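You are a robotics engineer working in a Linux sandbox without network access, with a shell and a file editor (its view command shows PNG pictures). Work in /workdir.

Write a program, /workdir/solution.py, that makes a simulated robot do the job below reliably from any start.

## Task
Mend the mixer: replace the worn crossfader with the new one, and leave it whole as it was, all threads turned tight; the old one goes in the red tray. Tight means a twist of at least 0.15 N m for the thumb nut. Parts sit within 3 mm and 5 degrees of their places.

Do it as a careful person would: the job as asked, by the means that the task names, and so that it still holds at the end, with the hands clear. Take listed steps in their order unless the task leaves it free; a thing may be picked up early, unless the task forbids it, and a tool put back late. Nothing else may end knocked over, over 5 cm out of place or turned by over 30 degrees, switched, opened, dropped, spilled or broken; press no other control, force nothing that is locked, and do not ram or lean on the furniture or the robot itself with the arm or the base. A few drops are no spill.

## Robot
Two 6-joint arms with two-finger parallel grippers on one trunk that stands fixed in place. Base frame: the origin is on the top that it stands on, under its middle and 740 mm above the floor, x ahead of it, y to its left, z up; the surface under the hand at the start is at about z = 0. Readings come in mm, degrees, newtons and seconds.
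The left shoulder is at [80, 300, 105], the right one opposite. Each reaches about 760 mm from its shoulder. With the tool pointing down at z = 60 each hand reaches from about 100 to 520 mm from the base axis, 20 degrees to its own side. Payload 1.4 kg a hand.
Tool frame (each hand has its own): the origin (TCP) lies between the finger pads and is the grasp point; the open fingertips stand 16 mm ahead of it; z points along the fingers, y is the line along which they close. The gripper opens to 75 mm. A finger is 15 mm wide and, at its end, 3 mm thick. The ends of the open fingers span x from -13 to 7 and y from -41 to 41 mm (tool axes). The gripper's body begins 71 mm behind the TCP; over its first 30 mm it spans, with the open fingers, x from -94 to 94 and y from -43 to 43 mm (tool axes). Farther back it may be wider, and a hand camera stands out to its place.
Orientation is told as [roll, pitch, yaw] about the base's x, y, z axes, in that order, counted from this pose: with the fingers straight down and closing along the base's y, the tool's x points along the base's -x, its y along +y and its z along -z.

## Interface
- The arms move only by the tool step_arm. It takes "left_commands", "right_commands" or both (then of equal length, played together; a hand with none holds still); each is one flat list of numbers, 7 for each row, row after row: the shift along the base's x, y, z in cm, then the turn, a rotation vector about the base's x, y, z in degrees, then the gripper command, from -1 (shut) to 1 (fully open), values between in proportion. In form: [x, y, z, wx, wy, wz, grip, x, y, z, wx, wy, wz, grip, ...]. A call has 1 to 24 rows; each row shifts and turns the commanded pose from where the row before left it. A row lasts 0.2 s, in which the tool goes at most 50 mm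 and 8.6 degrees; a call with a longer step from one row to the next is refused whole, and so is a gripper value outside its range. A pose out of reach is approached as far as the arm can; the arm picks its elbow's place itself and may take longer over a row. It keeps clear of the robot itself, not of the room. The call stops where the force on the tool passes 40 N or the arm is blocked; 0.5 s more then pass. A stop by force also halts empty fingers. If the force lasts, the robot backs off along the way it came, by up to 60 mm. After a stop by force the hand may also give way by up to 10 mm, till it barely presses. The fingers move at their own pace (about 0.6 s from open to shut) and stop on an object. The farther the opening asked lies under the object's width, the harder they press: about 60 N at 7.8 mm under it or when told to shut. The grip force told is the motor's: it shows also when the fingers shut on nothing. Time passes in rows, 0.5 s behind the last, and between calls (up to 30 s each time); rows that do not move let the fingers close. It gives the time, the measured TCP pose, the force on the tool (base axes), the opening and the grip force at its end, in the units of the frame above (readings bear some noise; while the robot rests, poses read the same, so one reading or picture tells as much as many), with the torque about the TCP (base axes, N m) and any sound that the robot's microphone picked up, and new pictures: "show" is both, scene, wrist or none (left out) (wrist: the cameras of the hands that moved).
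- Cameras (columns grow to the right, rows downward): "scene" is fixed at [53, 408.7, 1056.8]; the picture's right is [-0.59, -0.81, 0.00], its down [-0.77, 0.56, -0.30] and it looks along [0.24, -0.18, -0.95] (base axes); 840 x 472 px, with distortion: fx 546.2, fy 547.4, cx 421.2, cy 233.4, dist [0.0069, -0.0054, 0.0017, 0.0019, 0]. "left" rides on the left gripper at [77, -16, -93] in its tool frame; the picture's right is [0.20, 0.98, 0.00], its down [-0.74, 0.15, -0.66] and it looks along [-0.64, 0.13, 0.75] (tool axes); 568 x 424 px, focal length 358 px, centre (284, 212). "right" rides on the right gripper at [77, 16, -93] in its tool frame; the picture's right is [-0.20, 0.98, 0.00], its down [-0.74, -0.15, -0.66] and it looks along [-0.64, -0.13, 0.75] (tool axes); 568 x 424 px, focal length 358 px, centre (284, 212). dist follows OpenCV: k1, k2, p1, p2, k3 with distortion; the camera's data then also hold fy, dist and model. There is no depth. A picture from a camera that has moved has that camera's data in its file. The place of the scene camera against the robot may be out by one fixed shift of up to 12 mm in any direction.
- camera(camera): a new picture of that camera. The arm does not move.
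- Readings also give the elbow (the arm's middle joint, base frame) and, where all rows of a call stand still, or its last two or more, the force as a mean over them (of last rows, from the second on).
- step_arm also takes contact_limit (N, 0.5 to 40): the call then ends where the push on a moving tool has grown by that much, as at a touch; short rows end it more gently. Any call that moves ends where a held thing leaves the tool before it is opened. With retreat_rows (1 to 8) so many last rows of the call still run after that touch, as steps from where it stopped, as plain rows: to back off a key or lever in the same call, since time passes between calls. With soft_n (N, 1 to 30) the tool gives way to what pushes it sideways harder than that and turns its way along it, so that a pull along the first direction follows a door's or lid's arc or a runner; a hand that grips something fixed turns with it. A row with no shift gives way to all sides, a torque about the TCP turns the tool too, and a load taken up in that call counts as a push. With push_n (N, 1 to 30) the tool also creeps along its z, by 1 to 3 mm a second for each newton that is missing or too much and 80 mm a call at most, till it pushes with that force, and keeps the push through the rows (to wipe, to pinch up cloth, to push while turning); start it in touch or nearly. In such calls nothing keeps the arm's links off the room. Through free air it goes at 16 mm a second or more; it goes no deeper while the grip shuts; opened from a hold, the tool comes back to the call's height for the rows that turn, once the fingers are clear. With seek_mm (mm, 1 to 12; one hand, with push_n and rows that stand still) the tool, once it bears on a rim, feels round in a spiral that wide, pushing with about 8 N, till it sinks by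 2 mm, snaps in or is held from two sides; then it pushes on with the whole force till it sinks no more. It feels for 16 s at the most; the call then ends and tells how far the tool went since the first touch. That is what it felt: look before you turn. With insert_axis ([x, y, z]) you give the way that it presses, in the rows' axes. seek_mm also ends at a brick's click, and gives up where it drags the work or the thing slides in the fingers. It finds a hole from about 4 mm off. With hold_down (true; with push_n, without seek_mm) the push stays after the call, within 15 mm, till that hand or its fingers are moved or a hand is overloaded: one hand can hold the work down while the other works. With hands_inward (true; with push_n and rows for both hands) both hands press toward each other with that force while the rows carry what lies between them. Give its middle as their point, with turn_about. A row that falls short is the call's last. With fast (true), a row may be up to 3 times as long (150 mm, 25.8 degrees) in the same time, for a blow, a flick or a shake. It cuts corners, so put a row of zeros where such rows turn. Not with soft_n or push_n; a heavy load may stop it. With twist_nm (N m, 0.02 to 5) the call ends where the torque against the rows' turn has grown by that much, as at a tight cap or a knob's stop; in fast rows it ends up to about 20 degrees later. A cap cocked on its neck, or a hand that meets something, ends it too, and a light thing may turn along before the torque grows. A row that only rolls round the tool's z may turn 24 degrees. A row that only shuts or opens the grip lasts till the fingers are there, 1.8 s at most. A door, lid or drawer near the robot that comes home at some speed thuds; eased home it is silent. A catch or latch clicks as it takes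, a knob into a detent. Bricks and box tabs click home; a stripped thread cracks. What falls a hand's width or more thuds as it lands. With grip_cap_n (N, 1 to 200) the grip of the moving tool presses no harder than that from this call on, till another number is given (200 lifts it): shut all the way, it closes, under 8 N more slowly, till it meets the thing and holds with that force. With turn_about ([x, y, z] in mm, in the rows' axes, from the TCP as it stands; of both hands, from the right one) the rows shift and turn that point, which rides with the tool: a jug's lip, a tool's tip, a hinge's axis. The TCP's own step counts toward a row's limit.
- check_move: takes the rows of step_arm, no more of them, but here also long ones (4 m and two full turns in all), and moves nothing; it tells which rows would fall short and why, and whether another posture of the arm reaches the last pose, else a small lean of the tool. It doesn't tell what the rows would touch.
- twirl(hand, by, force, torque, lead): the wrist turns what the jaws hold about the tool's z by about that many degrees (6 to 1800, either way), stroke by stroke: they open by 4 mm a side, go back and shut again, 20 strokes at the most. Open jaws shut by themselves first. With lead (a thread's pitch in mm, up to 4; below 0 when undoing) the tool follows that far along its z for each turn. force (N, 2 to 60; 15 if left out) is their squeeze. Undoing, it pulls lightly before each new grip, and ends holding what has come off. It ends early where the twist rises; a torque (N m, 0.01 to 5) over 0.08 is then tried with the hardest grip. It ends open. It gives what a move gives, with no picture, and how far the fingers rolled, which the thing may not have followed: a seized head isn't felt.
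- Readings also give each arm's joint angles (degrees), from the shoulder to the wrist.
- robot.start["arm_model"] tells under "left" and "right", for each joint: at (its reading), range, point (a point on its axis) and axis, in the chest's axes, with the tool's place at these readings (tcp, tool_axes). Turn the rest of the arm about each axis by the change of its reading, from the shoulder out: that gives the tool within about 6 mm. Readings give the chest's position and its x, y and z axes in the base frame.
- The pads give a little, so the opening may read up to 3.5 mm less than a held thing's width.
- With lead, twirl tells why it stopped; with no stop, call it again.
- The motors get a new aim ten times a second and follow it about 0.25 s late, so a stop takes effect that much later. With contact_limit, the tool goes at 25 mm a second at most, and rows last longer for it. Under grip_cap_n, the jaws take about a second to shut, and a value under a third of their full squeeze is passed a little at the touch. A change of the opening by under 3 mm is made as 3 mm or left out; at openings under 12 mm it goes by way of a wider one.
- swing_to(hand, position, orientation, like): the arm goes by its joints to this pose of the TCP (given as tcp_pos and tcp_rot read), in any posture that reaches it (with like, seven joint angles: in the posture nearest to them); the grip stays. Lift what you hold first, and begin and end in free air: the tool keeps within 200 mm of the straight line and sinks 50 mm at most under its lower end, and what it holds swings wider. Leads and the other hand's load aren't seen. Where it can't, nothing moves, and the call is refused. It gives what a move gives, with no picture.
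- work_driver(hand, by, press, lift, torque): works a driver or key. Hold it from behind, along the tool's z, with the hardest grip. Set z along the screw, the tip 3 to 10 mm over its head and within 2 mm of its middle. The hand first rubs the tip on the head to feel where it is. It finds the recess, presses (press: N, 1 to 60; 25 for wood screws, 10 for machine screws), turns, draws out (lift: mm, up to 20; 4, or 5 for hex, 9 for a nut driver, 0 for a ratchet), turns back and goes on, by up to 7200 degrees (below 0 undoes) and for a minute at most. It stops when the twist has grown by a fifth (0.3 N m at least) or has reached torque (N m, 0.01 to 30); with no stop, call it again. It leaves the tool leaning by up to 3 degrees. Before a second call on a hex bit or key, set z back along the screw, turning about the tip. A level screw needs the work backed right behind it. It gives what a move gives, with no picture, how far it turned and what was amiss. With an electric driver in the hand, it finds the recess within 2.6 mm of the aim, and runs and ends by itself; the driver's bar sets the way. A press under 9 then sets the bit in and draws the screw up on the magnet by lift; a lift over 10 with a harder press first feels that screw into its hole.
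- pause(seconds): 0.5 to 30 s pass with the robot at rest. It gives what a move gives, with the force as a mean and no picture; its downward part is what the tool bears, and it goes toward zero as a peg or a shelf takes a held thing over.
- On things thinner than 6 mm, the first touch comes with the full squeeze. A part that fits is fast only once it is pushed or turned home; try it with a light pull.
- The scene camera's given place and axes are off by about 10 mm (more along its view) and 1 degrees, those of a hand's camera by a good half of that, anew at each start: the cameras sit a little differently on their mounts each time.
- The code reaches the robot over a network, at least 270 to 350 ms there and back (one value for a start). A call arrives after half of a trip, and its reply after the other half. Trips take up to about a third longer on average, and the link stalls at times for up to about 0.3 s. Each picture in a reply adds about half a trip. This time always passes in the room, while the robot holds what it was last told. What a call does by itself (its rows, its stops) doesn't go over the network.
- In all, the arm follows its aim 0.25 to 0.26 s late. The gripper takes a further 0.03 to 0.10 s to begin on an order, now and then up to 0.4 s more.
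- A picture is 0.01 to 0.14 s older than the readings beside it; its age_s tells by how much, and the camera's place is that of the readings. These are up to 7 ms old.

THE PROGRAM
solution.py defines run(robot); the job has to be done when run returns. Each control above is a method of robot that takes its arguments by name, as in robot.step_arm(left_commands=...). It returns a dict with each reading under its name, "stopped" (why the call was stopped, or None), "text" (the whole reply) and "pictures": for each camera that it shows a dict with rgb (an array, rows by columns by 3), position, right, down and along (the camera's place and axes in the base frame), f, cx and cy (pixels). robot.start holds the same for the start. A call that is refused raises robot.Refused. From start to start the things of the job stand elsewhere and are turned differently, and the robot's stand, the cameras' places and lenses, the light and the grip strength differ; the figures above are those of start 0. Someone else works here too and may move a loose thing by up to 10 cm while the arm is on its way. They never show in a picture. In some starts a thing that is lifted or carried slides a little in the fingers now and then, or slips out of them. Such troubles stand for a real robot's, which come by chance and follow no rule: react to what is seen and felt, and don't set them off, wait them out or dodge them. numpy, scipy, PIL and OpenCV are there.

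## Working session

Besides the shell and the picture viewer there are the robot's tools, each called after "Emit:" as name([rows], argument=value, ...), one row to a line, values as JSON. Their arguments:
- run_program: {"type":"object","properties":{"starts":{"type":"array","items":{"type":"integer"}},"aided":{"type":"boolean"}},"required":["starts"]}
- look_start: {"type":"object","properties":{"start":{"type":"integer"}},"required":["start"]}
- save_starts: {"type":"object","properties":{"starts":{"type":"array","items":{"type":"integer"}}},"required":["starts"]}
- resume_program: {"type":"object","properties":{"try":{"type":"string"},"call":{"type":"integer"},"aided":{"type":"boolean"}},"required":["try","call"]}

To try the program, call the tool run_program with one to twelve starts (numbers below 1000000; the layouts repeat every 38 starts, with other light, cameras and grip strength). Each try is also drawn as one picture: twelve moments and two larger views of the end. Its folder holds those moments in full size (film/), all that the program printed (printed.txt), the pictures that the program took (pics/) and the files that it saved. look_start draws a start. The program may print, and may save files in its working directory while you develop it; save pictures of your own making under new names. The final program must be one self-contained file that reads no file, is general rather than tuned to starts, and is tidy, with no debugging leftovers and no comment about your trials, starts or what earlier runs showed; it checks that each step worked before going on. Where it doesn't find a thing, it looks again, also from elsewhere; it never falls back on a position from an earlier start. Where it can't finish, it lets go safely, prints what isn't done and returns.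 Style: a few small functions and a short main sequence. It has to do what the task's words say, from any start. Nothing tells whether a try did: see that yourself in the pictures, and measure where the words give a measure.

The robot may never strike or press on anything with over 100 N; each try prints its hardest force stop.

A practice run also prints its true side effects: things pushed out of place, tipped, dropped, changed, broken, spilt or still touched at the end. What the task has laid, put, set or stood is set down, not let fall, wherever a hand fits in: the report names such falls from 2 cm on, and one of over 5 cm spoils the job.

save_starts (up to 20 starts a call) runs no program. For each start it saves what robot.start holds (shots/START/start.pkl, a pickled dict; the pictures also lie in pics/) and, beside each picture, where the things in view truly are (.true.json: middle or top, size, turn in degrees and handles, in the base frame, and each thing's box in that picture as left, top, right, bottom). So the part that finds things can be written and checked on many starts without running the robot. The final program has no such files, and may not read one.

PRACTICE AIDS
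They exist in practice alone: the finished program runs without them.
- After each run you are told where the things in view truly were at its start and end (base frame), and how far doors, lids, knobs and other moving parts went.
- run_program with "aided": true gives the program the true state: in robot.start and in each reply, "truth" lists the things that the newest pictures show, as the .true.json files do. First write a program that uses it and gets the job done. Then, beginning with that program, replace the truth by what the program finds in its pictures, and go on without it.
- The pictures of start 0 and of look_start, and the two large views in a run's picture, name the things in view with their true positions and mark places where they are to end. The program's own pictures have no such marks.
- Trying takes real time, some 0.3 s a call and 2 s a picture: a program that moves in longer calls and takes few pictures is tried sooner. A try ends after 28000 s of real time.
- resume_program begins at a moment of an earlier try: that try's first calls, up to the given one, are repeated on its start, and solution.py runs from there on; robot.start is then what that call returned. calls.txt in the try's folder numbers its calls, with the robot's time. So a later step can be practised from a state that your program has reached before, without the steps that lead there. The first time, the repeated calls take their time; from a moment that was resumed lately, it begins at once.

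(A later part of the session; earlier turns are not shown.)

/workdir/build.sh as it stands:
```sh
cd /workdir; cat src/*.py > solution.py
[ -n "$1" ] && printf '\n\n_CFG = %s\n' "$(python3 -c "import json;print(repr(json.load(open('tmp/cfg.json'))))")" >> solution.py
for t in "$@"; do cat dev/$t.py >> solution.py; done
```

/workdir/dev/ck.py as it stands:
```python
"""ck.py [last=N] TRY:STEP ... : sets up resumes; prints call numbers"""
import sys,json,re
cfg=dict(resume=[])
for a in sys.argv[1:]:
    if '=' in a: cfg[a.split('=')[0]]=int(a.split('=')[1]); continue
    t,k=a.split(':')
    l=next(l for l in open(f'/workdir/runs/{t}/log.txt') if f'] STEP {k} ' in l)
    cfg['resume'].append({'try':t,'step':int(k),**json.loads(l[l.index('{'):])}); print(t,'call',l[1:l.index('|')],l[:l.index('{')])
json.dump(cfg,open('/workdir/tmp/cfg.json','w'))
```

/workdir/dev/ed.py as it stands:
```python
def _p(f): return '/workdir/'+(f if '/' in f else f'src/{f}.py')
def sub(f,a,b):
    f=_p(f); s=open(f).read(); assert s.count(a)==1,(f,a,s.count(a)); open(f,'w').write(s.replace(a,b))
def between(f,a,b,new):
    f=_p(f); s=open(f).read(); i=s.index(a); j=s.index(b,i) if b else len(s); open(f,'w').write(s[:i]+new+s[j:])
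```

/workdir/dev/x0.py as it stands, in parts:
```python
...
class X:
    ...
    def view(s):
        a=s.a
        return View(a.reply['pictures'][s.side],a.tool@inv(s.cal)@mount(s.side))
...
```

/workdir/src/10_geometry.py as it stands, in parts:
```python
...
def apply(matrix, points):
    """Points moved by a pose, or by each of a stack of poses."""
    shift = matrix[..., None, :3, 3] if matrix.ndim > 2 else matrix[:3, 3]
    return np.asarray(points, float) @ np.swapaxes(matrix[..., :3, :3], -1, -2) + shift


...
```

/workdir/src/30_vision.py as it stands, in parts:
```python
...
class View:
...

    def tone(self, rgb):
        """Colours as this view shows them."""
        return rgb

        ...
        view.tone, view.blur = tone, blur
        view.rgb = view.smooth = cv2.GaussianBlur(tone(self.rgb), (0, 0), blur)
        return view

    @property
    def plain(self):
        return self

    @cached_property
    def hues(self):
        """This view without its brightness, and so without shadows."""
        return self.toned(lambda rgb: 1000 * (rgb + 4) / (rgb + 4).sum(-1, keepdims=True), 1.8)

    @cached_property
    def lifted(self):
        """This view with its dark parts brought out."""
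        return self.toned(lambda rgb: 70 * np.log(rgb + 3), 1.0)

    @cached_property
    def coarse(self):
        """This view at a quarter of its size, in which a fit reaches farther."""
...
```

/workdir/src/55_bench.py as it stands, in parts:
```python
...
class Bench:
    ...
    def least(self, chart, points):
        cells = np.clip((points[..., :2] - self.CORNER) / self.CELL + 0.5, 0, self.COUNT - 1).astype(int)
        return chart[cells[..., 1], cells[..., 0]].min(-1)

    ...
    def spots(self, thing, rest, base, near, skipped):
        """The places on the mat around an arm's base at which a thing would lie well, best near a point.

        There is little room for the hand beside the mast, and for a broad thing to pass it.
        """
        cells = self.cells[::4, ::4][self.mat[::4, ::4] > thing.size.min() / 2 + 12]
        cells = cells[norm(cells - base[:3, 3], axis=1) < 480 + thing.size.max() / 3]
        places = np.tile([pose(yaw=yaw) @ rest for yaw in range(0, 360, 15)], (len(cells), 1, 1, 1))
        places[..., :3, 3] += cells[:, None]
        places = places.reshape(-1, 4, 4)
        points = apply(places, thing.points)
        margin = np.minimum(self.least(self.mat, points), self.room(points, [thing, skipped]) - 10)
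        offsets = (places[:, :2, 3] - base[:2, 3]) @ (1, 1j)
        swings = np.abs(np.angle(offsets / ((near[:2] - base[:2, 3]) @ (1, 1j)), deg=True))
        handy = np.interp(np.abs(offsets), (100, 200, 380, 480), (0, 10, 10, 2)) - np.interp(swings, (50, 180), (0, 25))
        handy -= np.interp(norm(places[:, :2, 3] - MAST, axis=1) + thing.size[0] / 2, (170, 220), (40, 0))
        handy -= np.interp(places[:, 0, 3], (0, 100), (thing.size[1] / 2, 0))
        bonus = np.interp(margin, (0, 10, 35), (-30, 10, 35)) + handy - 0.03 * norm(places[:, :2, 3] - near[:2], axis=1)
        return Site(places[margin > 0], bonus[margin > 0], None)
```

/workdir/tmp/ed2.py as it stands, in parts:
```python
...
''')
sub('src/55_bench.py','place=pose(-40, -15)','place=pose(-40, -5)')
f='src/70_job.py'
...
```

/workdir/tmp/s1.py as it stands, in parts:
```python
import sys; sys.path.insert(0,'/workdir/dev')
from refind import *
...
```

```bash
cd /workdir && grep -n '\.rgb\|\.smooth\|GaussianBlur' src/*.py | cut -c1-170; sed -n 125,290p src/30_vision.py
```

```text
src/30_vision.py:13:        self.rgb, self.hand = picture["rgb"].astype(np.float32), list(hand)
src/30_vision.py:18:            self.rgb = cv2.undistort(self.rgb, self.matrix, np.asarray(picture["dist"], float))
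src/30_vision.py:19:        self.size = np.array(self.rgb.shape[1::-1])
src/30_vision.py:20:        self.smooth = cv2.GaussianBlur(self.rgb, (0, 0), self.blur)
src/30_vision.py:45:        view.rgb = view.smooth = cv2.GaussianBlur(tone(self.rgb), (0, 0), blur)
src/30_vision.py:66:        rgb = cv2.resize(self.rgb, None, fx=0.25, fy=0.25, interpolation=cv2.INTER_AREA)
src/30_vision.py:72:        soft = cv2.GaussianBlur(self.rgb, (0, 0), 1.2) + 4
src/30_vision.py:82:        grey = (self.lifted.rgb.max(-1) / 1.6).astype(np.uint8)
src/30_vision.py:88:        r, g, b = np.moveaxis(cv2.GaussianBlur(self.rgb, (0, 0), 3), -1, 0)
src/30_vision.py:216:        colour = sum(sample(view.smooth, across + k * along) for k in (-1, 0, 1)) / 3
src/30_vision.py:237:        soft = cv2.GaussianBlur(view.rgb, (0, 0), 1.6)
src/40_arm.py:163:        mean = View({**self.robot.start["pictures"][self.side], "rgb": np.mean([v.rgb for v in views], 0)}, self.mount)
src/50_things.py:219:    return max(1 - 3 * (relief(view.lifted.rgb.mean(-1), 3)[flat] > 25).sum() / (flat.sum() + 50), 0.5)
src/50_things.py:228:    alike = (norm(view.lifted.rgb - np.median(view.lifted.rgb[own], 0), axis=-1) < 30) & ~view.tints[TINTS.index(MAT)]
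    return values.reshape(pixels.shape[:-1] + image.shape[2:])


def relief(image, width):
    """The span of an image's values around each pixel."""
    return cv2.morphologyEx(image, cv2.MORPH_GRADIENT, np.ones((width, width)))


def clip_near(corners, near=15):
    """The part of a polygon that lies in front of the camera."""
    if corners[:, 2].min() >= near:
        return corners
    kept = []
    for a, b in zip(corners, np.roll(corners, -1, 0)):
        if a[2] >= near:
            kept.append(a)
        if (a[2] >= near) != (b[2] >= near):
            kept.append(a + (b - a) * (near - a[2]) / (b[2] - a[2]))
    return np.array(kept)


def render(view, things):
    """Flat colours, inverse depth and the index of the thing seen, for (shape, pose) pairs."""
    width, height = view.size
    colours = np.full((height, width, 3), MAT, np.float32)
    nearness = np.zeros((height, width), np.float32)
    owner = np.full((height, width), -1, np.int8)
    us, vs = ((np.arange(n, dtype=np.float32) - c) / f for n, c, f in zip(view.size, view.centre, view.lens))
    for index, (shape, place) in enumerate(things):
        local = inv(view.camera) @ place
        for corners, normal, colour in shape.faces:
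            corners, normal = apply(local, corners), local[:3, :3] @ normal
            distance = normal @ corners[0]
            if distance > -0.1 or corners[:, 2].max() < 16:
                continue
            outline = view.project(clip_near(corners))
            u0, v0 = np.clip(outline.min(0), 0, view.size).astype(int)
            u1, v1 = np.clip(outline.max(0) + 2, 0, view.size).astype(int)
            if u0 >= u1 or v0 >= v1:
                continue
            mask = np.zeros((v1 - v0, u1 - u0), np.uint8)
            cv2.fillPoly(mask, [((outline - (u0, v0)) * 16).round().astype(np.int32)], 1, shift=4)
            a, b, c = normal / distance
            near = np.minimum(a * us[u0:u1] + b * vs[v0:v1, None] + c, 1 / max(corners[:, 2].min(), 15))
            box = np.s_[v0:v1, u0:u1]
            won = (mask > 0) & (near > nearness[box])
            colours[box][won], nearness[box][won], owner[box][won] = colour, near[won], index
    return colours, nearness, owner


class Edges:
    """Points on those edges of a shape that should show in a view, with the contrast across them."""

    def __init__(self, view, shape, place, others, faint):
        local, shape = inv(view.camera) @ place, shape.shaded(place)
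        self.ends, thin = shape.outline(inv(local)[:3, 3])
        spans = norm(np.diff(view.project(apply(local, self.ends)), axis=1)[:, 0], axis=1)
        counts = np.clip((spans / 5).round(), 1, 70).astype(int)
        which = np.repeat(np.arange(len(counts)), counts)
        share = np.concatenate([(np.arange(n) + 0.5) / n for n in counts])[:, None]
        self.ends, self.thin, self.share = self.ends[which], thin[which], share
        self.points = self.ends[:, 0] * (1 - share) + self.ends[:, 1] * share
        self.contrast = np.zeros_like(self.points)
        seen, pixels, normals = self.projected(view, local)
        colours, nearness, owner = render(view, [(shape, place), *others])
        sides = pixels[:, None] + normals[:, None] * np.array([-2.2, 0, 2.2])[:, None]
        u, v = np.clip(sides.round(), 0, view.size - 1).astype(int).T
        depth = 1 / np.maximum(nearness[v, u], 1e-5)
        before, on, after = view.tone(colours[v, u])
        self.contrast = np.where(self.thin[:, None], on, after - before)
        covered = (owner[v, u] > 0) & (depth < seen[:, 2] - 2)
        strong = norm(self.contrast, axis=1) > np.where(self.thin, 150, faint)
        keep = (seen[:, 2] > 20) & view.inside(pixels, 3) & (depth[1] > seen[:, 2] * 0.98 - 1)
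        keep &= ~covered.any(0) & (owner[v, u] == 0).any(0) & strong
        for name in ("ends", "thin", "share", "points", "contrast"):
            setattr(self, name, getattr(self, name)[keep])
        self.contrast /= norm(self.contrast, axis=1, keepdims=True)

    def projected(self, view, local):
        """The points in the camera's frame, their pixels and the edges' normals in the picture."""
        seen = apply(local, self.points)
        pixels = view.project(seen)
        along = view.project(seen + 0.01 * (self.ends[:, 1] - self.ends[:, 0]) @ local[:3, :3].T) - pixels
        along /= norm(along, axis=1, keepdims=True) + 1e-12
        return seen, pixels, along[:, ::-1] * (-1, 1)

    def match(self, view, pixels, normals, reach):
        """How far across each edge the picture shows it, and how clearly (0 to 1)."""
        offsets = np.arange(-reach - 2, reach + 2.1, 0.5)
        across = pixels[:, None] + normals[:, None] * offsets[:, None]
        along = normals[:, None, ::-1] * (1.5, -1.5)
        colour = sum(sample(view.smooth, across + k * along) for k in (-1, 0, 1)) / 3
        profile = np.einsum("nkc,nc->nk", colour, self.contrast)
        rise = profile[:, 6:-2] - profile[:, 2:-6]
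        dip = (profile[:, 8:] + profile[:, :-8] - 2 * profile[:, 4:-4]) * 0.7
        response = np.where(self.thin[:, None], dip, rise)
        offsets = offsets[4:-4]
        middle = response[:, 1:-1]
        peaks = (middle >= response[:, :-2]) & (middle > response[:, 2:]) & (middle > 0)
        best = (peaks * np.abs(middle) * np.exp(-0.5 * (offsets[1:-1] / reach) ** 2)).argmax(1)
        rows = np.arange(len(best))
        left, top, right = (response[rows, best + k] for k in (0, 1, 2))
        found = offsets[best + 1] + np.clip(0.25 * (right - left) / (2 * top - left - right + 1e-6), -0.5, 0.5)
        return found, peaks[rows, best] * top ** 2 / (top ** 2 + 12 ** 2)

    def best_shifts(self, view, local, reach, count):
        """The shifts in the picture at which the edges fit best, with their scores."""
        _, pixels, normals = self.projected(view, local)
        chosen = np.arange(0, len(pixels), len(pixels) // 250 + 1)
        steps = np.arange(-reach, reach + 1, 2.0)
        shifts = np.stack(np.meshgrid(steps, steps), -1).reshape(-1, 2)
        spots, across = pixels[chosen, None] + shifts, normals[chosen, None] * 2.5
        soft = cv2.GaussianBlur(view.rgb, (0, 0), 1.6)
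        rise = np.einsum("nkc,nc->nk", sample(soft, spots + across) - sample(soft, spots - across), self.contrast[chosen])
        score = (rise / (np.abs(rise) + 25) * view.inside(spots)).mean(0).reshape(len(steps), -1)
        peaks = np.flatnonzero(score >= cv2.dilate(score, np.ones((5, 5))))
        return [(score.flat[k], shifts[k]) for k in peaks[np.argsort(-score.flat[peaks])[:count]]]


def refine(view, edges, place, guess, spread, reaches):
    """Least squares on the edges, held toward a guess; gives the pose and the share that fits."""
    for reach in reaches:
        local = inv(view.camera) @ place
        seen, pixels, normals = edges.projected(view, local)
        offsets, clarity = edges.match(view, pixels, normals, reach)
        clarity = clarity * view.inside(pixels, 2)
        pull = normals * view.lens / seen[:, 2:]
        pull = np.c_[pull, -(pull * seen[:, :2]).sum(1) / seen[:, 2]] @ local[:3, :3]
        jacobian = np.c_[pull, np.radians(np.cross(edges.points, pull))]
        drift, step = to_twist(inv(guess) @ place), np.zeros(6)
        prior = 1 / np.square(spread)
        for scale in (reach / 2, reach / 3, reach / 4, reach / 4):
            weight = 0.5 * clarity / (1 + ((offsets - jacobian @ step) / scale) ** 2) ** 2
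            weighted = jacobian.T * weight
            step = np.linalg.solve(weighted @ jacobian + np.diag(prior), weighted @ offsets - prior * drift)
        place = place @ to_pose(step)
    return place, np.mean(clarity * np.exp(-0.5 * ((offsets - jacobian @ step) / (0.5 + 0.57 * view.blur)) ** 2))


def fit(view, shape, guess, spread, others=(), search=0, faint=30):
    """The pose of a shape near a guess, and how well it fits (0 to 1).

    spread tells the guess's doubt along and about the shape's axes; search, in pixels, lets the
    shape be sought that far from where the guess shows it; edges of less contrast than faint are left out.
    Printed lines only count at the end, because one scale mark looks like the next.
    """
    edges = Edges(view, Shape(shape.faces), guess, others, faint)
    if len(edges.points) < 8:
        return guess, 0.0
    local = inv(view.camera) @ guess
    middle = apply(local, edges.points).mean(0)
    shifts = [shift for _, shift in edges.best_shifts(view, local, search, 3)] if search else []
    trials = []
    for shift in [np.zeros(2), *shifts]:
        moved = pose(*(view.camera[:3, :3] @ np.r_[shift * middle[2] / view.lens, 0])) @ guess
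        trials.append(refine(view, edges, moved, guess, spread, (8, 8, 6, 6, 4, 4, 3) if search else (5, 4, 3)))
    place = max(trials, key=lambda trial: trial[1])[0]
    edges = Edges(view, shape, place, others, faint)
    if len(edges.points) < 8:
        return guess, 0.0
    return refine(view, edges, place, guess, spread, (4, 3, 2.5, 2.5))
```

```bash
cd /workdir && cat > tmp/ed75.py <<'EOF'
import sys; sys.path.insert(0,'/workdir/dev')
from ed import *
f='30_vision'
sub(f,'picture["rgb"].astype(np.float32), list(hand)','picture["rgb"], list(hand)')
sub(f,'''        self.smooth = cv2.GaussianBlur(self.rgb, (0, 0), self.blur)
''','')
sub(f,'''    def tone(self, rgb):''','''    @cached_property
    def smooth(self):
        return blurred(self.rgb, self.blur)

    def tone(self, rgb):''')
sub(f,'cv2.GaussianBlur(tone(self.rgb), (0, 0), blur)','blurred(tone(np.float32(self.rgb)), blur)')
sub(f,'cv2.resize(self.rgb, None','cv2.resize(np.float32(self.rgb), None')
sub(f,'cv2.GaussianBlur(self.rgb, (0, 0), 1.2)','blurred(self.rgb, 1.2)')
sub(f,'cv2.GaussianBlur(self.rgb, (0, 0), 3)','blurred(self.rgb, 3)')
sub(f,'cv2.GaussianBlur(view.rgb, (0, 0), 1.6)','blurred(view.rgb, 1.6)')
sub(f,'def relief(image, width):','''def blurred(image, sigma):
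    return cv2.GaussianBlur(np.float32(image), (0, 0), sigma)


def relief(image, width):''')
EOF
python3 tmp/ed75.py && python3 tmp/mem.py 2>&1 | tr '\n' ';'; python3 dev/ck.py cap=4500 && sh build.sh rec
```

```text
import 80 80;26 views 120 115;tray 189 189;fader 254 254;ck 256 257;bench 285 286;freed 285 263;spots plate 1322 399 263;best 399 263;spots nut 12376 400 277;best 400 277;stand 400 277;
```

```bash
cd /workdir && python3 - <<'EOF'
import sys; sys.path.insert(0,'/workdir/dev')
from ed import *
sub('55_bench','''        places = places.reshape(-1, 4, 4)
''','''        places = places[self.least(self.mat, apply(places, thing.points)) > 0]
''')
EOF
grep -n 'def apply' -A6 src/10_geometry.py; python3 tmp/mem.py 2>&1 | tr '\n' ';'; python3 dev/ck.py cap=4500 && sh build.sh rec
```

```text
61:def apply(matrix, points):
62-    """Points moved by a pose, or by each of a stack of poses."""
63-    shift = matrix[..., None, :3, 3] if matrix.ndim > 2 else matrix[:3, 3]
64-    return np.asarray(points, float) @ np.swapaxes(matrix[..., :3, :3], -1, -2) + shift
65-
66-
67-def heading(matrix):
import 80 80;26 views 120 115;tray 191 191;fader 256 257;ck 259 259;bench 285 285;freed 285 283;spots plate 1322 324 284;best 324 284;spots nut 12376 324 284;best 324 284;stand 325 284;
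```

Emit:
run_program(starts=[212,215,209,205,259,222,206,250,253])

```text
start 212: the program ran to its end; ended at 2113 s after 720 calls; force stops 0; side effects: none; picture: runs/046_start212/film.png
truly, at the start (base frame, mm): scratch mixer middle [312.0, -217.0, 38.0], turned 127.0 degrees; face plate middle [372.0, -172.0, 69.0], turned 127.0 degrees; new crossfader middle [136.0, -111.0, 10.0], turned -164.0 degrees; thumb nut middle [461.0, -212.0, 69.0], turned 127.0 degrees; black fader cap middle [364.0, -223.0, 72.0], turned 127.0 degrees; thumb nut middle [358.0, -76.0, 69.0], turned 127.0 degrees; black fader cap middle [321.0, -166.0, 72.0], turned 127.0 degrees; red fader cap middle [398.0, -153.0, 72.0], turned 127.0 degrees; worn crossfader middle [398.0, -153.0, 54.0], turned 127.0 degrees; scrap tray top [447.0, -440.0, 4.0], turned 114.0 degrees; red tray middle [447.0, -440.0, 13.0], turned 114.0 degrees; leaflet middle [290.0, -652.0, 133.0], turned 148.0 degrees
truly, at the end (base frame, mm): scratch mixer middle [312.0, -217.0, 38.0], turned 127.0 degrees; face plate middle [371.0, -171.0, 69.0], turned 127.0 degrees; new crossfader middle [397.0, -152.0, 54.0], turned -53.0 degrees; thumb nut middle [461.0, -211.0, 69.0], turned -136.0 degrees; black fader cap middle [364.0, -223.0, 72.0], turned 127.0 degrees; thumb nut middle [358.0, -76.0, 69.0], turned -156.0 degrees; black fader cap middle [320.0, -165.0, 72.0], turned 128.0 degrees; red fader cap middle [397.0, -152.0, 72.0], turned 128.0 degrees; worn crossfader middle [449.0, -440.0, 23.0], turned -67.0 degrees; scrap tray top [447.0, -440.0, 4.0], turned 114.0 degrees; red tray middle [447.0, -440.0, 13.0], turned 114.0 degrees; leaflet middle [261.0, -684.0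, 133.0], turned 160.0 degrees
[720] The mixer is mended.

start 215: the program ran to its end; ended at 2147 s after 735 calls; force stops 0; side effects: none; picture: runs/046_start215/film.png
truly, at the start (base frame, mm): scratch mixer middle [328.0, -227.0, 38.0], turned 132.0 degrees; face plate middle [383.0, -177.0, 69.0], turned 132.0 degrees; new crossfader middle [147.0, -125.0, 10.0], turned 157.0 degrees; thumb nut middle [475.0, -208.0, 69.0], turned 132.0 degrees; black fader cap middle [380.0, -228.0, 72.0], turned 132.0 degrees; thumb nut middle [361.0, -82.0, 69.0], turned 132.0 degrees; black fader cap middle [332.0, -175.0, 72.0], turned 132.0 degrees; red fader cap middle [407.0, -155.0, 72.0], turned 132.0 degrees; worn crossfader middle [407.0, -155.0, 54.0], turned 132.0 degrees; scrap tray top [451.0, -519.0, 4.0], turned 118.0 degrees; red tray middle [451.0, -519.0, 13.0], turned 118.0 degrees; leaflet middle [269.0, -677.0, 133.0], turned 127.0 degrees
truly, at the end (base frame, mm): scratch mixer middle [328.0, -227.0, 38.0], turned 132.0 degrees; face plate middle [383.0, -177.0, 69.0], turned 133.0 degrees; new crossfader middle [407.0, -155.0, 54.0], turned -48.0 degrees; thumb nut middle [475.0, -208.0, 69.0], turned -126.0 degrees; black fader cap middle [380.0, -228.0, 72.0], turned 132.0 degrees; thumb nut middle [361.0, -82.0, 69.0], turned -131.0 degrees; black fader cap middle [332.0, -175.0, 72.0], turned 133.0 degrees; red fader cap middle [407.0, -155.0, 72.0], turned 133.0 degrees; worn crossfader middle [448.0, -519.0, 23.0], turned 119.0 degrees; scrap tray top [451.0, -519.0, 4.0], turned 118.0 degrees; red tray middle [451.0, -519.0, 13.0], turned 118.0 degrees; leaflet middle [269.0, -677.0, 133.0], turned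 127.0 degrees
[369] Trouble: the face plate is not where it was.
[735] The mixer is mended.

start 209: the program ran to its end; ended at 2495 s after 1173 calls; force stops 0; side effects: none; picture: runs/046_start209/film.png
truly, at the start (base frame, mm): scratch mixer middle [249.0, 42.0, 38.0], turned -178.0 degrees; face plate middle [246.0, 117.0, 69.0], turned -178.0 degrees; new crossfader middle [74.0, -107.0, 10.0], turned -54.0 degrees; thumb nut middle [329.0, 167.0, 69.0], turned -178.0 degrees; black fader cap middle [283.0, 82.0, 72.0], turned -178.0 degrees; thumb nut middle [159.0, 161.0, 69.0], turned -178.0 degrees; black fader cap middle [211.0, 79.0, 72.0], turned -178.0 degrees; red fader cap middle [245.0, 149.0, 72.0], turned -178.0 degrees; worn crossfader middle [245.0, 149.0, 54.0], turned -178.0 degrees; scrap tray top [504.0, 48.0, 4.0], turned -155.0 degrees; red tray middle [504.0, 48.0, 13.0], turned -155.0 degrees; leaflet middle [662.0, -233.0, 133.0], turned -177.0 degrees; cable tie tub middle [-70.0, -420.0, 56.0], turned 180.0 degrees
truly, at the end (base frame, mm): scratch mixer middle [249.0, 42.0, 38.0], turned -178.0 degrees; face plate middle [245.0, 118.0, 69.0], turned -178.0 degrees; new crossfader middle [245.0, 149.0, 54.0], turned 2.0 degrees; thumb nut middle [330.0, 167.0, 69.0], turned -75.0 degrees; thumb nut middle [160.0, 161.0, 69.0], turned -124.0 degrees; red fader cap middle [245.0, 149.0, 72.0], turned -178.0 degrees; worn crossfader middle [507.0, 45.0, 23.0], turned 176.0 degrees; scrap tray top [505.0, 47.0, 4.0], turned -155.0 degrees; cable tie tub middle [-70.0, -420.0, 56.0], turned 180.0 degrees; jack packet middle [-190.0, -410.0, 20.0], turned -173.0 degrees; red tray middle [505.0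, 47.0, 13.0], turned -155.0 degrees
[1173] The mixer is mended.

start 205: the program ran to its end; ended at 2070 s after 720 calls; force stops 0; side effects: none; picture: runs/046_start205/film.png
truly, at the start (base frame, mm): scratch mixer middle [341.0, 162.0, 38.0], turned -145.0 degrees; face plate middle [298.0, 223.0, 69.0], turned -145.0 degrees; new crossfader middle [150.0, 31.0, 10.0], turned 140.0 degrees; thumb nut middle [340.0, 311.0, 69.0], turned -145.0 degrees; black fader cap middle [349.0, 214.0, 72.0], turned -145.0 degrees; thumb nut middle [201.0, 213.0, 69.0], turned -145.0 degrees; black fader cap middle [290.0, 172.0, 72.0], turned -145.0 degrees; red fader cap middle [279.0, 249.0, 72.0], turned -145.0 degrees; worn crossfader middle [279.0, 249.0, 54.0], turned -145.0 degrees; scrap tray top [507.0, 380.0, 4.0], turned -171.0 degrees; cable tie tub middle [460.0, -346.0, 56.0], turned -135.0 degrees; jack packet middle [368.0, -424.0, 20.0], turned -128.0 degrees; red tray middle [507.0, 380.0, 13.0], turned -171.0 degrees; contact cleaner tin middle [283.0, -509.0, 70.0], turned -135.0 degrees; leaflet middle [817.0, 185.0, 133.0], turned -146.0 degrees
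truly, at the end (base frame, mm): scratch mixer middle [341.0, 162.0, 38.0], turned -145.0 degrees; face plate middle [298.0, 223.0, 69.0], turned -145.0 degrees; new crossfader middle [280.0, 250.0, 54.0], turned -145.0 degrees; thumb nut middle [341.0, 311.0, 69.0], turned -52.0 degrees; black fader cap middle [349.0, 214.0, 72.0], turned -145.0 degrees; thumb nut middle [202.0, 213.0, 69.0], turned -54.0 degrees; black fader cap middle [290.0, 173.0, 72.0], turned -145.0 degrees; red fader cap middle [280.0, 250.0, 72.0], turned -145.0 degrees; worn crossfader middle [514.0, 380.0, 23.0], turned -171.0 degrees; scrap tray top [507.0, 380.0, 4.0], turned -171.0 degrees; contact cleaner tin middle [283.0, -509.0, 70.0], turned -135.0 degrees; jack packet middle [368.0, -424.0, 20.0], turned -128.0 degrees; cable tie tub middle [460.0, -346.0, 56.0], turned -135.0 degrees; red tray middle [507.0, 380.0, 13.0], turned -171.0 degrees
[720] The mixer is mended.

start 259: the program ran to its end; ended at 2508 s after 1047 calls; force stops 2, the hardest at 41 N; side effects: none; picture: runs/046_start259/film.png
truly, at the start (base frame, mm): scratch mixer middle [240.0, 23.0, 38.0], turned 172.0 degrees; face plate middle [249.0, 97.0, 69.0], turned 172.0 degrees; new crossfader middle [25.0, -137.0, 10.0], turned 107.0 degrees; thumb nut middle [340.0, 133.0, 69.0], turned 172.0 degrees; black fader cap middle [280.0, 56.0, 72.0], turned 172.0 degrees; thumb nut middle [171.0, 155.0, 69.0], turned 172.0 degrees; black fader cap middle [209.0, 65.0, 72.0], turned 172.0 degrees; red fader cap middle [254.0, 129.0, 72.0], turned 172.0 degrees; scrap tray top [482.0, 111.0, 4.0], turned -162.0 degrees; red tray middle [482.0, 111.0, 13.0], turned -162.0 degrees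; leaflet middle [611.0, -208.0, 133.0], turned 166.0 degrees
truly, at the end (base frame, mm): scratch mixer middle [240.0, 23.0, 38.0], turned 172.0 degrees; face plate middle [251.0, 97.0, 69.0], turned 172.0 degrees; thumb nut middle [341.0, 133.0, 69.0], turned -82.0 degrees; black fader cap middle [281.0, 56.0, 72.0], turned 173.0 degrees; thumb nut middle [173.0, 156.0, 69.0], turned -100.0 degrees; black fader cap middle [210.0, 66.0, 72.0], turned 171.0 degrees; red fader cap middle [255.0, 129.0, 72.0], turned 173.0 degrees; worn crossfader middle [486.0, 113.0, 23.0], turned 49.0 degrees; scrap tray top [482.0, 111.0, 4.0], turned -162.0 degrees; cable tie tub middle [-70.0, -420.0, 56.0], turned 180.0 degrees; red tray middle [482.0, 111.0, 13.0], turned -162.0 degrees; jack packet middle [-190.0, -410.0, 20.0], turned -173.0 degrees
[270] Trouble: stopped in row 5 (left hand): the held thing left the tool; the commanded pose is now the measured on
[875] Trouble: stopped in row 1 (left hand): the force on the tool passed its limit at 41 N (the readings are from a
[1047] The mixer is mended.

start 222: the program ran to its end; ended at 2498 s after 858 calls; force stops 0; side effects: none; picture: runs/046_start222/film.png
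truly, at the start (base frame, mm): scratch mixer middle [253.0, 168.0, 38.0], turned 177.0 degrees; face plate middle [257.0, 242.0, 69.0], turned 177.0 degrees; new crossfader middle [122.0, -106.0, 10.0], turned -63.0 degrees; thumb nut middle [345.0, 285.0, 69.0], turned 177.0 degrees; black fader cap middle [291.0, 204.0, 72.0], turned 177.0 degrees; thumb nut middle [175.0, 294.0, 69.0], turned 177.0 degrees; black fader cap middle [219.0, 208.0, 72.0], turned 177.0 degrees; red fader cap middle [259.0, 274.0, 72.0], turned 177.0 degrees; worn crossfader middle [259.0, 274.0, 54.0], turned 177.0 degrees; scrap tray top [506.0, 53.0, 4.0], turned 141.0 degrees; leaflet middle [523.0, -322.0, 133.0], turned -178.0 degrees; red tray middle [506.0, 53.0, 13.0], turned 141.0 degrees
truly, at the end (base frame, mm): scratch mixer middle [253.0, 168.0, 38.0], turned 177.0 degrees; face plate middle [257.0, 243.0, 69.0], turned 177.0 degrees; new crossfader middle [259.0, 274.0, 54.0], turned -3.0 degrees; thumb nut middle [345.0, 285.0, 69.0], turned 82.0 degrees; black fader cap middle [291.0, 203.0, 72.0], turned -3.0 degrees; thumb nut middle [175.0, 294.0, 69.0], turned -81.0 degrees; black fader cap middle [220.0, 207.0, 72.0], turned 177.0 degrees; red fader cap middle [259.0, 274.0, 72.0], turned 177.0 degrees; worn crossfader middle [508.0, 49.0, 23.0], turned 36.0 degrees; scrap tray top [506.0, 53.0, 4.0], turned 141.0 degrees; leaflet middle [523.0, -322.0, 133.0], turned -178.0 degrees; red tray middle [506.0, 53.0, 13.0], turned 141.0 degrees
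[508] Trouble: the mixer is never where it was.
[858] The mixer is mended.

start 206: the program ran to its end; ended at 2043 s after 716 calls; force stops 0; side effects: none; picture: runs/046_start206/film.png
truly, at the start (base frame, mm): scratch mixer middle [374.0, 1.0, 38.0], turned -124.0 degrees; face plate middle [312.0, 44.0, 69.0], turned -124.0 degrees; new crossfader middle [241.0, 232.0, 10.0], turned -155.0 degrees; thumb nut middle [322.0, 140.0, 69.0], turned -124.0 degrees; black fader cap middle [363.0, 53.0, 72.0], turned -124.0 degrees; thumb nut middle [226.0, 0.0, 69.0], turned -124.0 degrees; black fader cap middle [323.0, -7.0, 72.0], turned -124.0 degrees; red fader cap middle [286.0, 62.0, 72.0], turned -124.0 degrees; worn crossfader middle [286.0, 62.0, 54.0], turned -124.0 degrees; scrap tray top [403.0, 314.0, 4.0], turned -130.0 degrees; red tray middle [403.0, 314.0, 13.0], turned -130.0 degrees; cable tie tub middle [389.0, -417.0, 56.0], turned -135.0 degrees; jack packet middle [297.0, -495.0, 20.0], turned -128.0 degrees; leaflet middle [752.0, 189.0, 133.0], turned -130.0 degrees
truly, at the end (base frame, mm): scratch mixer middle [373.0, 1.0, 38.0], turned -124.0 degrees; face plate middle [312.0, 43.0, 69.0], turned -124.0 degrees; new crossfader middle [285.0, 61.0, 54.0], turned 56.0 degrees; thumb nut middle [319.0, 140.0, 69.0], turned -30.0 degrees; black fader cap middle [362.0, 52.0, 73.0], turned -125.0 degrees; thumb nut middle [225.0, -1.0, 69.0], turned -31.0 degrees; black fader cap middle [322.0, -8.0, 72.0], turned -124.0 degrees; red fader cap middle [285.0, 61.0, 72.0], turned -123.0 degrees; worn crossfader middle [403.0, 315.0, 23.0], turned -130.0 degrees; scrap tray top [403.0, 314.0, 4.0], turned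 -130.0 degrees; cable tie tub middle [389.0, -417.0, 56.0], turned -135.0 degrees; jack packet middle [297.0, -495.0, 20.0], turned -128.0 degrees; red tray middle [403.0, 314.0, 13.0], turned -130.0 degrees
[716] The mixer is mended.

start 250: the program ran to its end; ended at 2103 s after 738 calls; force stops 0; side effects: none; picture: runs/046_start250/film.png
truly, at the start (base frame, mm): scratch mixer middle [312.0, -217.0, 38.0], turned 127.0 degrees; face plate middle [372.0, -172.0, 69.0], turned 127.0 degrees; new crossfader middle [136.0, -111.0, 10.0], turned -164.0 degrees; thumb nut middle [461.0, -212.0, 69.0], turned 127.0 degrees; black fader cap middle [364.0, -223.0, 72.0], turned 127.0 degrees; thumb nut middle [358.0, -76.0, 69.0], turned 127.0 degrees; black fader cap middle [321.0, -166.0, 72.0], turned 127.0 degrees; red fader cap middle [398.0, -153.0, 72.0], turned 127.0 degrees; worn crossfader middle [398.0, -153.0, 54.0], turned 127.0 degrees; scrap tray top [447.0, -440.0, 4.0], turned 114.0 degrees; red tray middle [447.0, -440.0, 13.0], turned 114.0 degrees; leaflet middle [290.0, -652.0, 133.0], turned 148.0 degrees
truly, at the end (base frame, mm): scratch mixer middle [312.0, -217.0, 38.0], turned 127.0 degrees; face plate middle [373.0, -173.0, 69.0], turned 127.0 degrees; new crossfader middle [398.0, -153.0, 54.0], turned -53.0 degrees; thumb nut middle [461.0, -212.0, 69.0], turned -100.0 degrees; black fader cap middle [364.0, -223.0, 72.0], turned 127.0 degrees; thumb nut middle [358.0, -76.0, 69.0], turned 176.0 degrees; black fader cap middle [321.0, -166.0, 72.0], turned 126.0 degrees; red fader cap middle [398.0, -153.0, 72.0], turned 128.0 degrees; worn crossfader middle [447.0, -438.0, 23.0], turned -67.0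 degrees; scrap tray top [447.0, -440.0, 4.0], turned 114.0 degrees; red tray middle [447.0, -440.0, 13.0], turned 114.0 degrees; leaflet middle [290.0, -652.0, 133.0], turned 148.0 degrees
[738] The mixer is mended.

start 253: the program ran to its end; ended at 2212 s after 795 calls; force stops 0; side effects: none; picture: runs/046_start253/film.png
truly, at the start (base frame, mm): scratch mixer middle [328.0, -227.0, 38.0], turned 132.0 degrees; face plate middle [383.0, -177.0, 69.0], turned 132.0 degrees; new crossfader middle [147.0, -125.0, 10.0], turned 157.0 degrees; thumb nut middle [475.0, -208.0, 69.0], turned 132.0 degrees; black fader cap middle [380.0, -228.0, 72.0], turned 132.0 degrees; thumb nut middle [361.0, -82.0, 69.0], turned 132.0 degrees; black fader cap middle [332.0, -175.0, 72.0], turned 132.0 degrees; red fader cap middle [407.0, -155.0, 72.0], turned 132.0 degrees; worn crossfader middle [407.0, -155.0, 54.0], turned 132.0 degrees; scrap tray top [451.0, -519.0, 4.0], turned 118.0 degrees; red tray middle [451.0, -519.0, 13.0], turned 118.0 degrees; leaflet middle [269.0, -677.0, 133.0], turned 127.0 degrees
truly, at the end (base frame, mm): scratch mixer middle [328.0, -227.0, 38.0], turned 132.0 degrees; face plate middle [382.0, -177.0, 69.0], turned 132.0 degrees; new crossfader middle [407.0, -155.0, 54.0], turned 132.0 degrees; thumb nut middle [475.0, -208.0, 69.0], turned -143.0 degrees; black fader cap middle [380.0, -228.0, 72.0], turned -48.0 degrees; thumb nut middle [361.0, -82.0, 69.0], turned -142.0 degrees; black fader cap middle [332.0, -175.0, 72.0], turned 133.0 degrees; red fader cap middle [407.0, -155.0, 72.0], turned -46.0 degrees; worn crossfader middle [451.0, -520.0, 23.0], turned 73.0 degrees; scrap tray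 top [451.0, -519.0, 4.0], turned 118.0 degrees; red tray middle [451.0, -519.0, 13.0], turned 118.0 degrees; leaflet middle [269.0, -677.0, 133.0], turned 127.0 degrees
[715] Trouble: the red cap does not click home.
[795] The mixer is mended.
```

```bash
cd /workdir; for s in 212 215 250 253; do echo "== $s"; grep ' plan \| STEP ' runs/046_start$s/log.txt | grep plan | cut -c1-100 | awk '!s[$3$4$5$6$7$8$9]++' | head -14; done
```

```text
== 212
[30|107] plan new crossfader w7.8 lean30 to [ -42.1 -517.9    2.8] roll -20->-90
[61|186] plan left cap w13.5 lean0 to [ 320. -440.    0.] roll -106->1
[89|255] plan right cap w13.5 lean10 to [ 520. -280.    0.] roll 76->-41
[116|326] plan red cap w23.4 lean10 to [ 160. -120.    0.] roll -93->-32
[144|390] plan left nut w23.4 lean20 to [300.   0.   0.] roll -56->84
[207|630] plan right nut w23.4 lean20 to [ 540. -360.    0.] roll -62->-7
[271|901] plan face plate w11.6 lean0 to [160.  60.   0.] roll -0->-104
[300|964] plan worn crossfader w19.1 lean0 to [ 442.8 -429.     0.7] roll -98->42
[326|1017] plan new crossfader w19.1 lean0 to [ 397.4 -152.2   31.7] roll 18->-98
[377|1121] plan face plate w11.6 lean0 to [ 372.2 -172.    55.1] roll -105->-0
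[384|1147] plan face plate w11.6 lean0 to [ 370.8 -170.1   53. ] roll -105->-0
[408|1216] plan left nut w23.4 lean20 to [ 460.1 -208.4   52.8] roll 83->-56
[438|1292] plan left nut w23.4 lean20 to [ 461.6 -209.    60.1] roll -57->-57
[494|1526] plan right nut w23.4 lean20 to [355.1 -76.4  62.3] roll -22->-63
== 215
[31|110] plan new crossfader w7.8 lean30 to [ -37.1 -479.2    2.8] roll -4->62
[57|174] plan left cap w13.5 lean0 to [ 460. -360.    0.] roll 52->-49
[86|237] plan right cap w13.5 lean0 to [ 160. -140.    0.] roll 63->-65
[115|309] plan red cap w23.4 lean10 to [ 520. -300.    0.] roll 67->-44
[143|372] plan left nut w23.4 lean20 to [ 540. -380.    0.] roll -62->-9
[206|609] plan right nut w23.4 lean10 to [140. 120.   0.] roll -22->-99
[267|868] plan face plate w11.6 lean0 to [240.  20.   0.] roll -7->-63
[297|933] plan worn crossfader w19.1 lean10 to [ 454.8 -516.1    3.8] roll 66->31
[323|986] plan new crossfader w19.1 lean0 to [ 406.8 -157.    32.6] roll -33->63
[358|1075] plan face plate w11.6 lean0 to [ 382.4 -177.3   56.6] roll -62->-7
[365|1097] plan face plate w11.6 lean0 to [ 387.8 -178.1   58.4] roll -62->-7
[385|1147] plan face plate w11.6 lean0 to [ 387.9 -178.    58.4] roll -59->-7
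[412|1222] plan left nut w23.4 lean20 to [ 481.3 -205.9   61.3] roll -24->-62
[441|1291] plan left nut w23.4 lean20 to [ 477.2 -208.3   57.7] roll -63->-63
== 250
[31|108] plan new crossfader w7.8 lean30 to [ 117.4 -101.5    2.8] roll -19->57
[38|123] plan new crossfader w7.8 lean30 to [-197.4 -101.5    2.8] roll -20->-7
[61|177] plan left cap w13.5 lean0 to [ 320. -440.    0.] roll -106->1
[90|243] plan right cap w13.5 lean10 to [ 500. -300.    0.] roll 77->-43
[118|310] plan red cap w23.4 lean10 to [ 160. -120.    0.] roll -93->-32
[146|366] plan left nut w23.4 lean20 to [300.   0.   0.] roll -56->84
[208|599] plan right nut w23.4 lean20 to [ 540. -360.    0.] roll -62->-7
[270|853] plan face plate w11.6 lean0 to [160.  60.   0.] roll 0->-104
[299|914] plan worn crossfader w19.1 lean0 to [ 442.  -431.3   -1. ] roll -98->42
[326|966] plan new crossfader w19.1 lean0 to [ 397.2 -151.9   31.3] roll 74->-98
[365|1056] plan face plate w11.6 lean0 to [ 371.9 -171.2   54.8] roll -105->0
[372|1080] plan face plate w11.6 lean0 to [ 370.4 -170.9   52.9] roll -105->0
[398|1155] plan left nut w23.4 lean20 to [ 459.4 -209.9   52.7] roll 99->-72
[440|1265] plan left nut w23.4 lean20 to [ 461.5 -208.1   58.8] roll -56->-56
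== 253
[30|106] plan new crossfader w7.8 lean30 to [-197.1 -140.8    2.8] roll -4->-17
[56|164] plan left cap w13.5 lean0 to [ 160. -140.    0.] roll 52->-65
[86|231] plan right cap w13.5 lean0 to [ 460. -360.    0.] roll 63->-49
[114|294] plan red cap w23.4 lean10 to [ 520. -320.    0.] roll 67->-46
[142|361] plan left nut w23.4 lean20 to [ 520. -400.    0.] roll -62->-12
[206|603] plan right nut w23.4 lean10 to [140. 120.   0.] roll -22->-84
[267|863] plan face plate w11.6 lean0 to [240.  20.   0.] roll -7->-63
[296|924] plan worn crossfader w19.1 lean0 to [ 447.7 -509.6    1.5] roll -105->-99
[324|977] plan new crossfader w19.1 lean0 to [ 410.  -155.8   33.8] roll 65->63
[365|1081] plan face plate w11.6 lean0 to [ 383.1 -178.9   56.5] roll -62->-7
[372|1104] plan face plate w11.6 lean0 to [ 388.5 -178.1   58.2] roll -62->-7
[396|1167] plan left nut w23.4 lean20 to [ 481.6 -205.6   61.3] roll -42->-63
[427|1242] plan left nut w23.4 lean20 to [ 476.3 -208.1   58.9] roll -62->-62
[483|1475] plan right nut w23.4 lean10 to [355.1 -87.5  57.7] roll -83->-22
```

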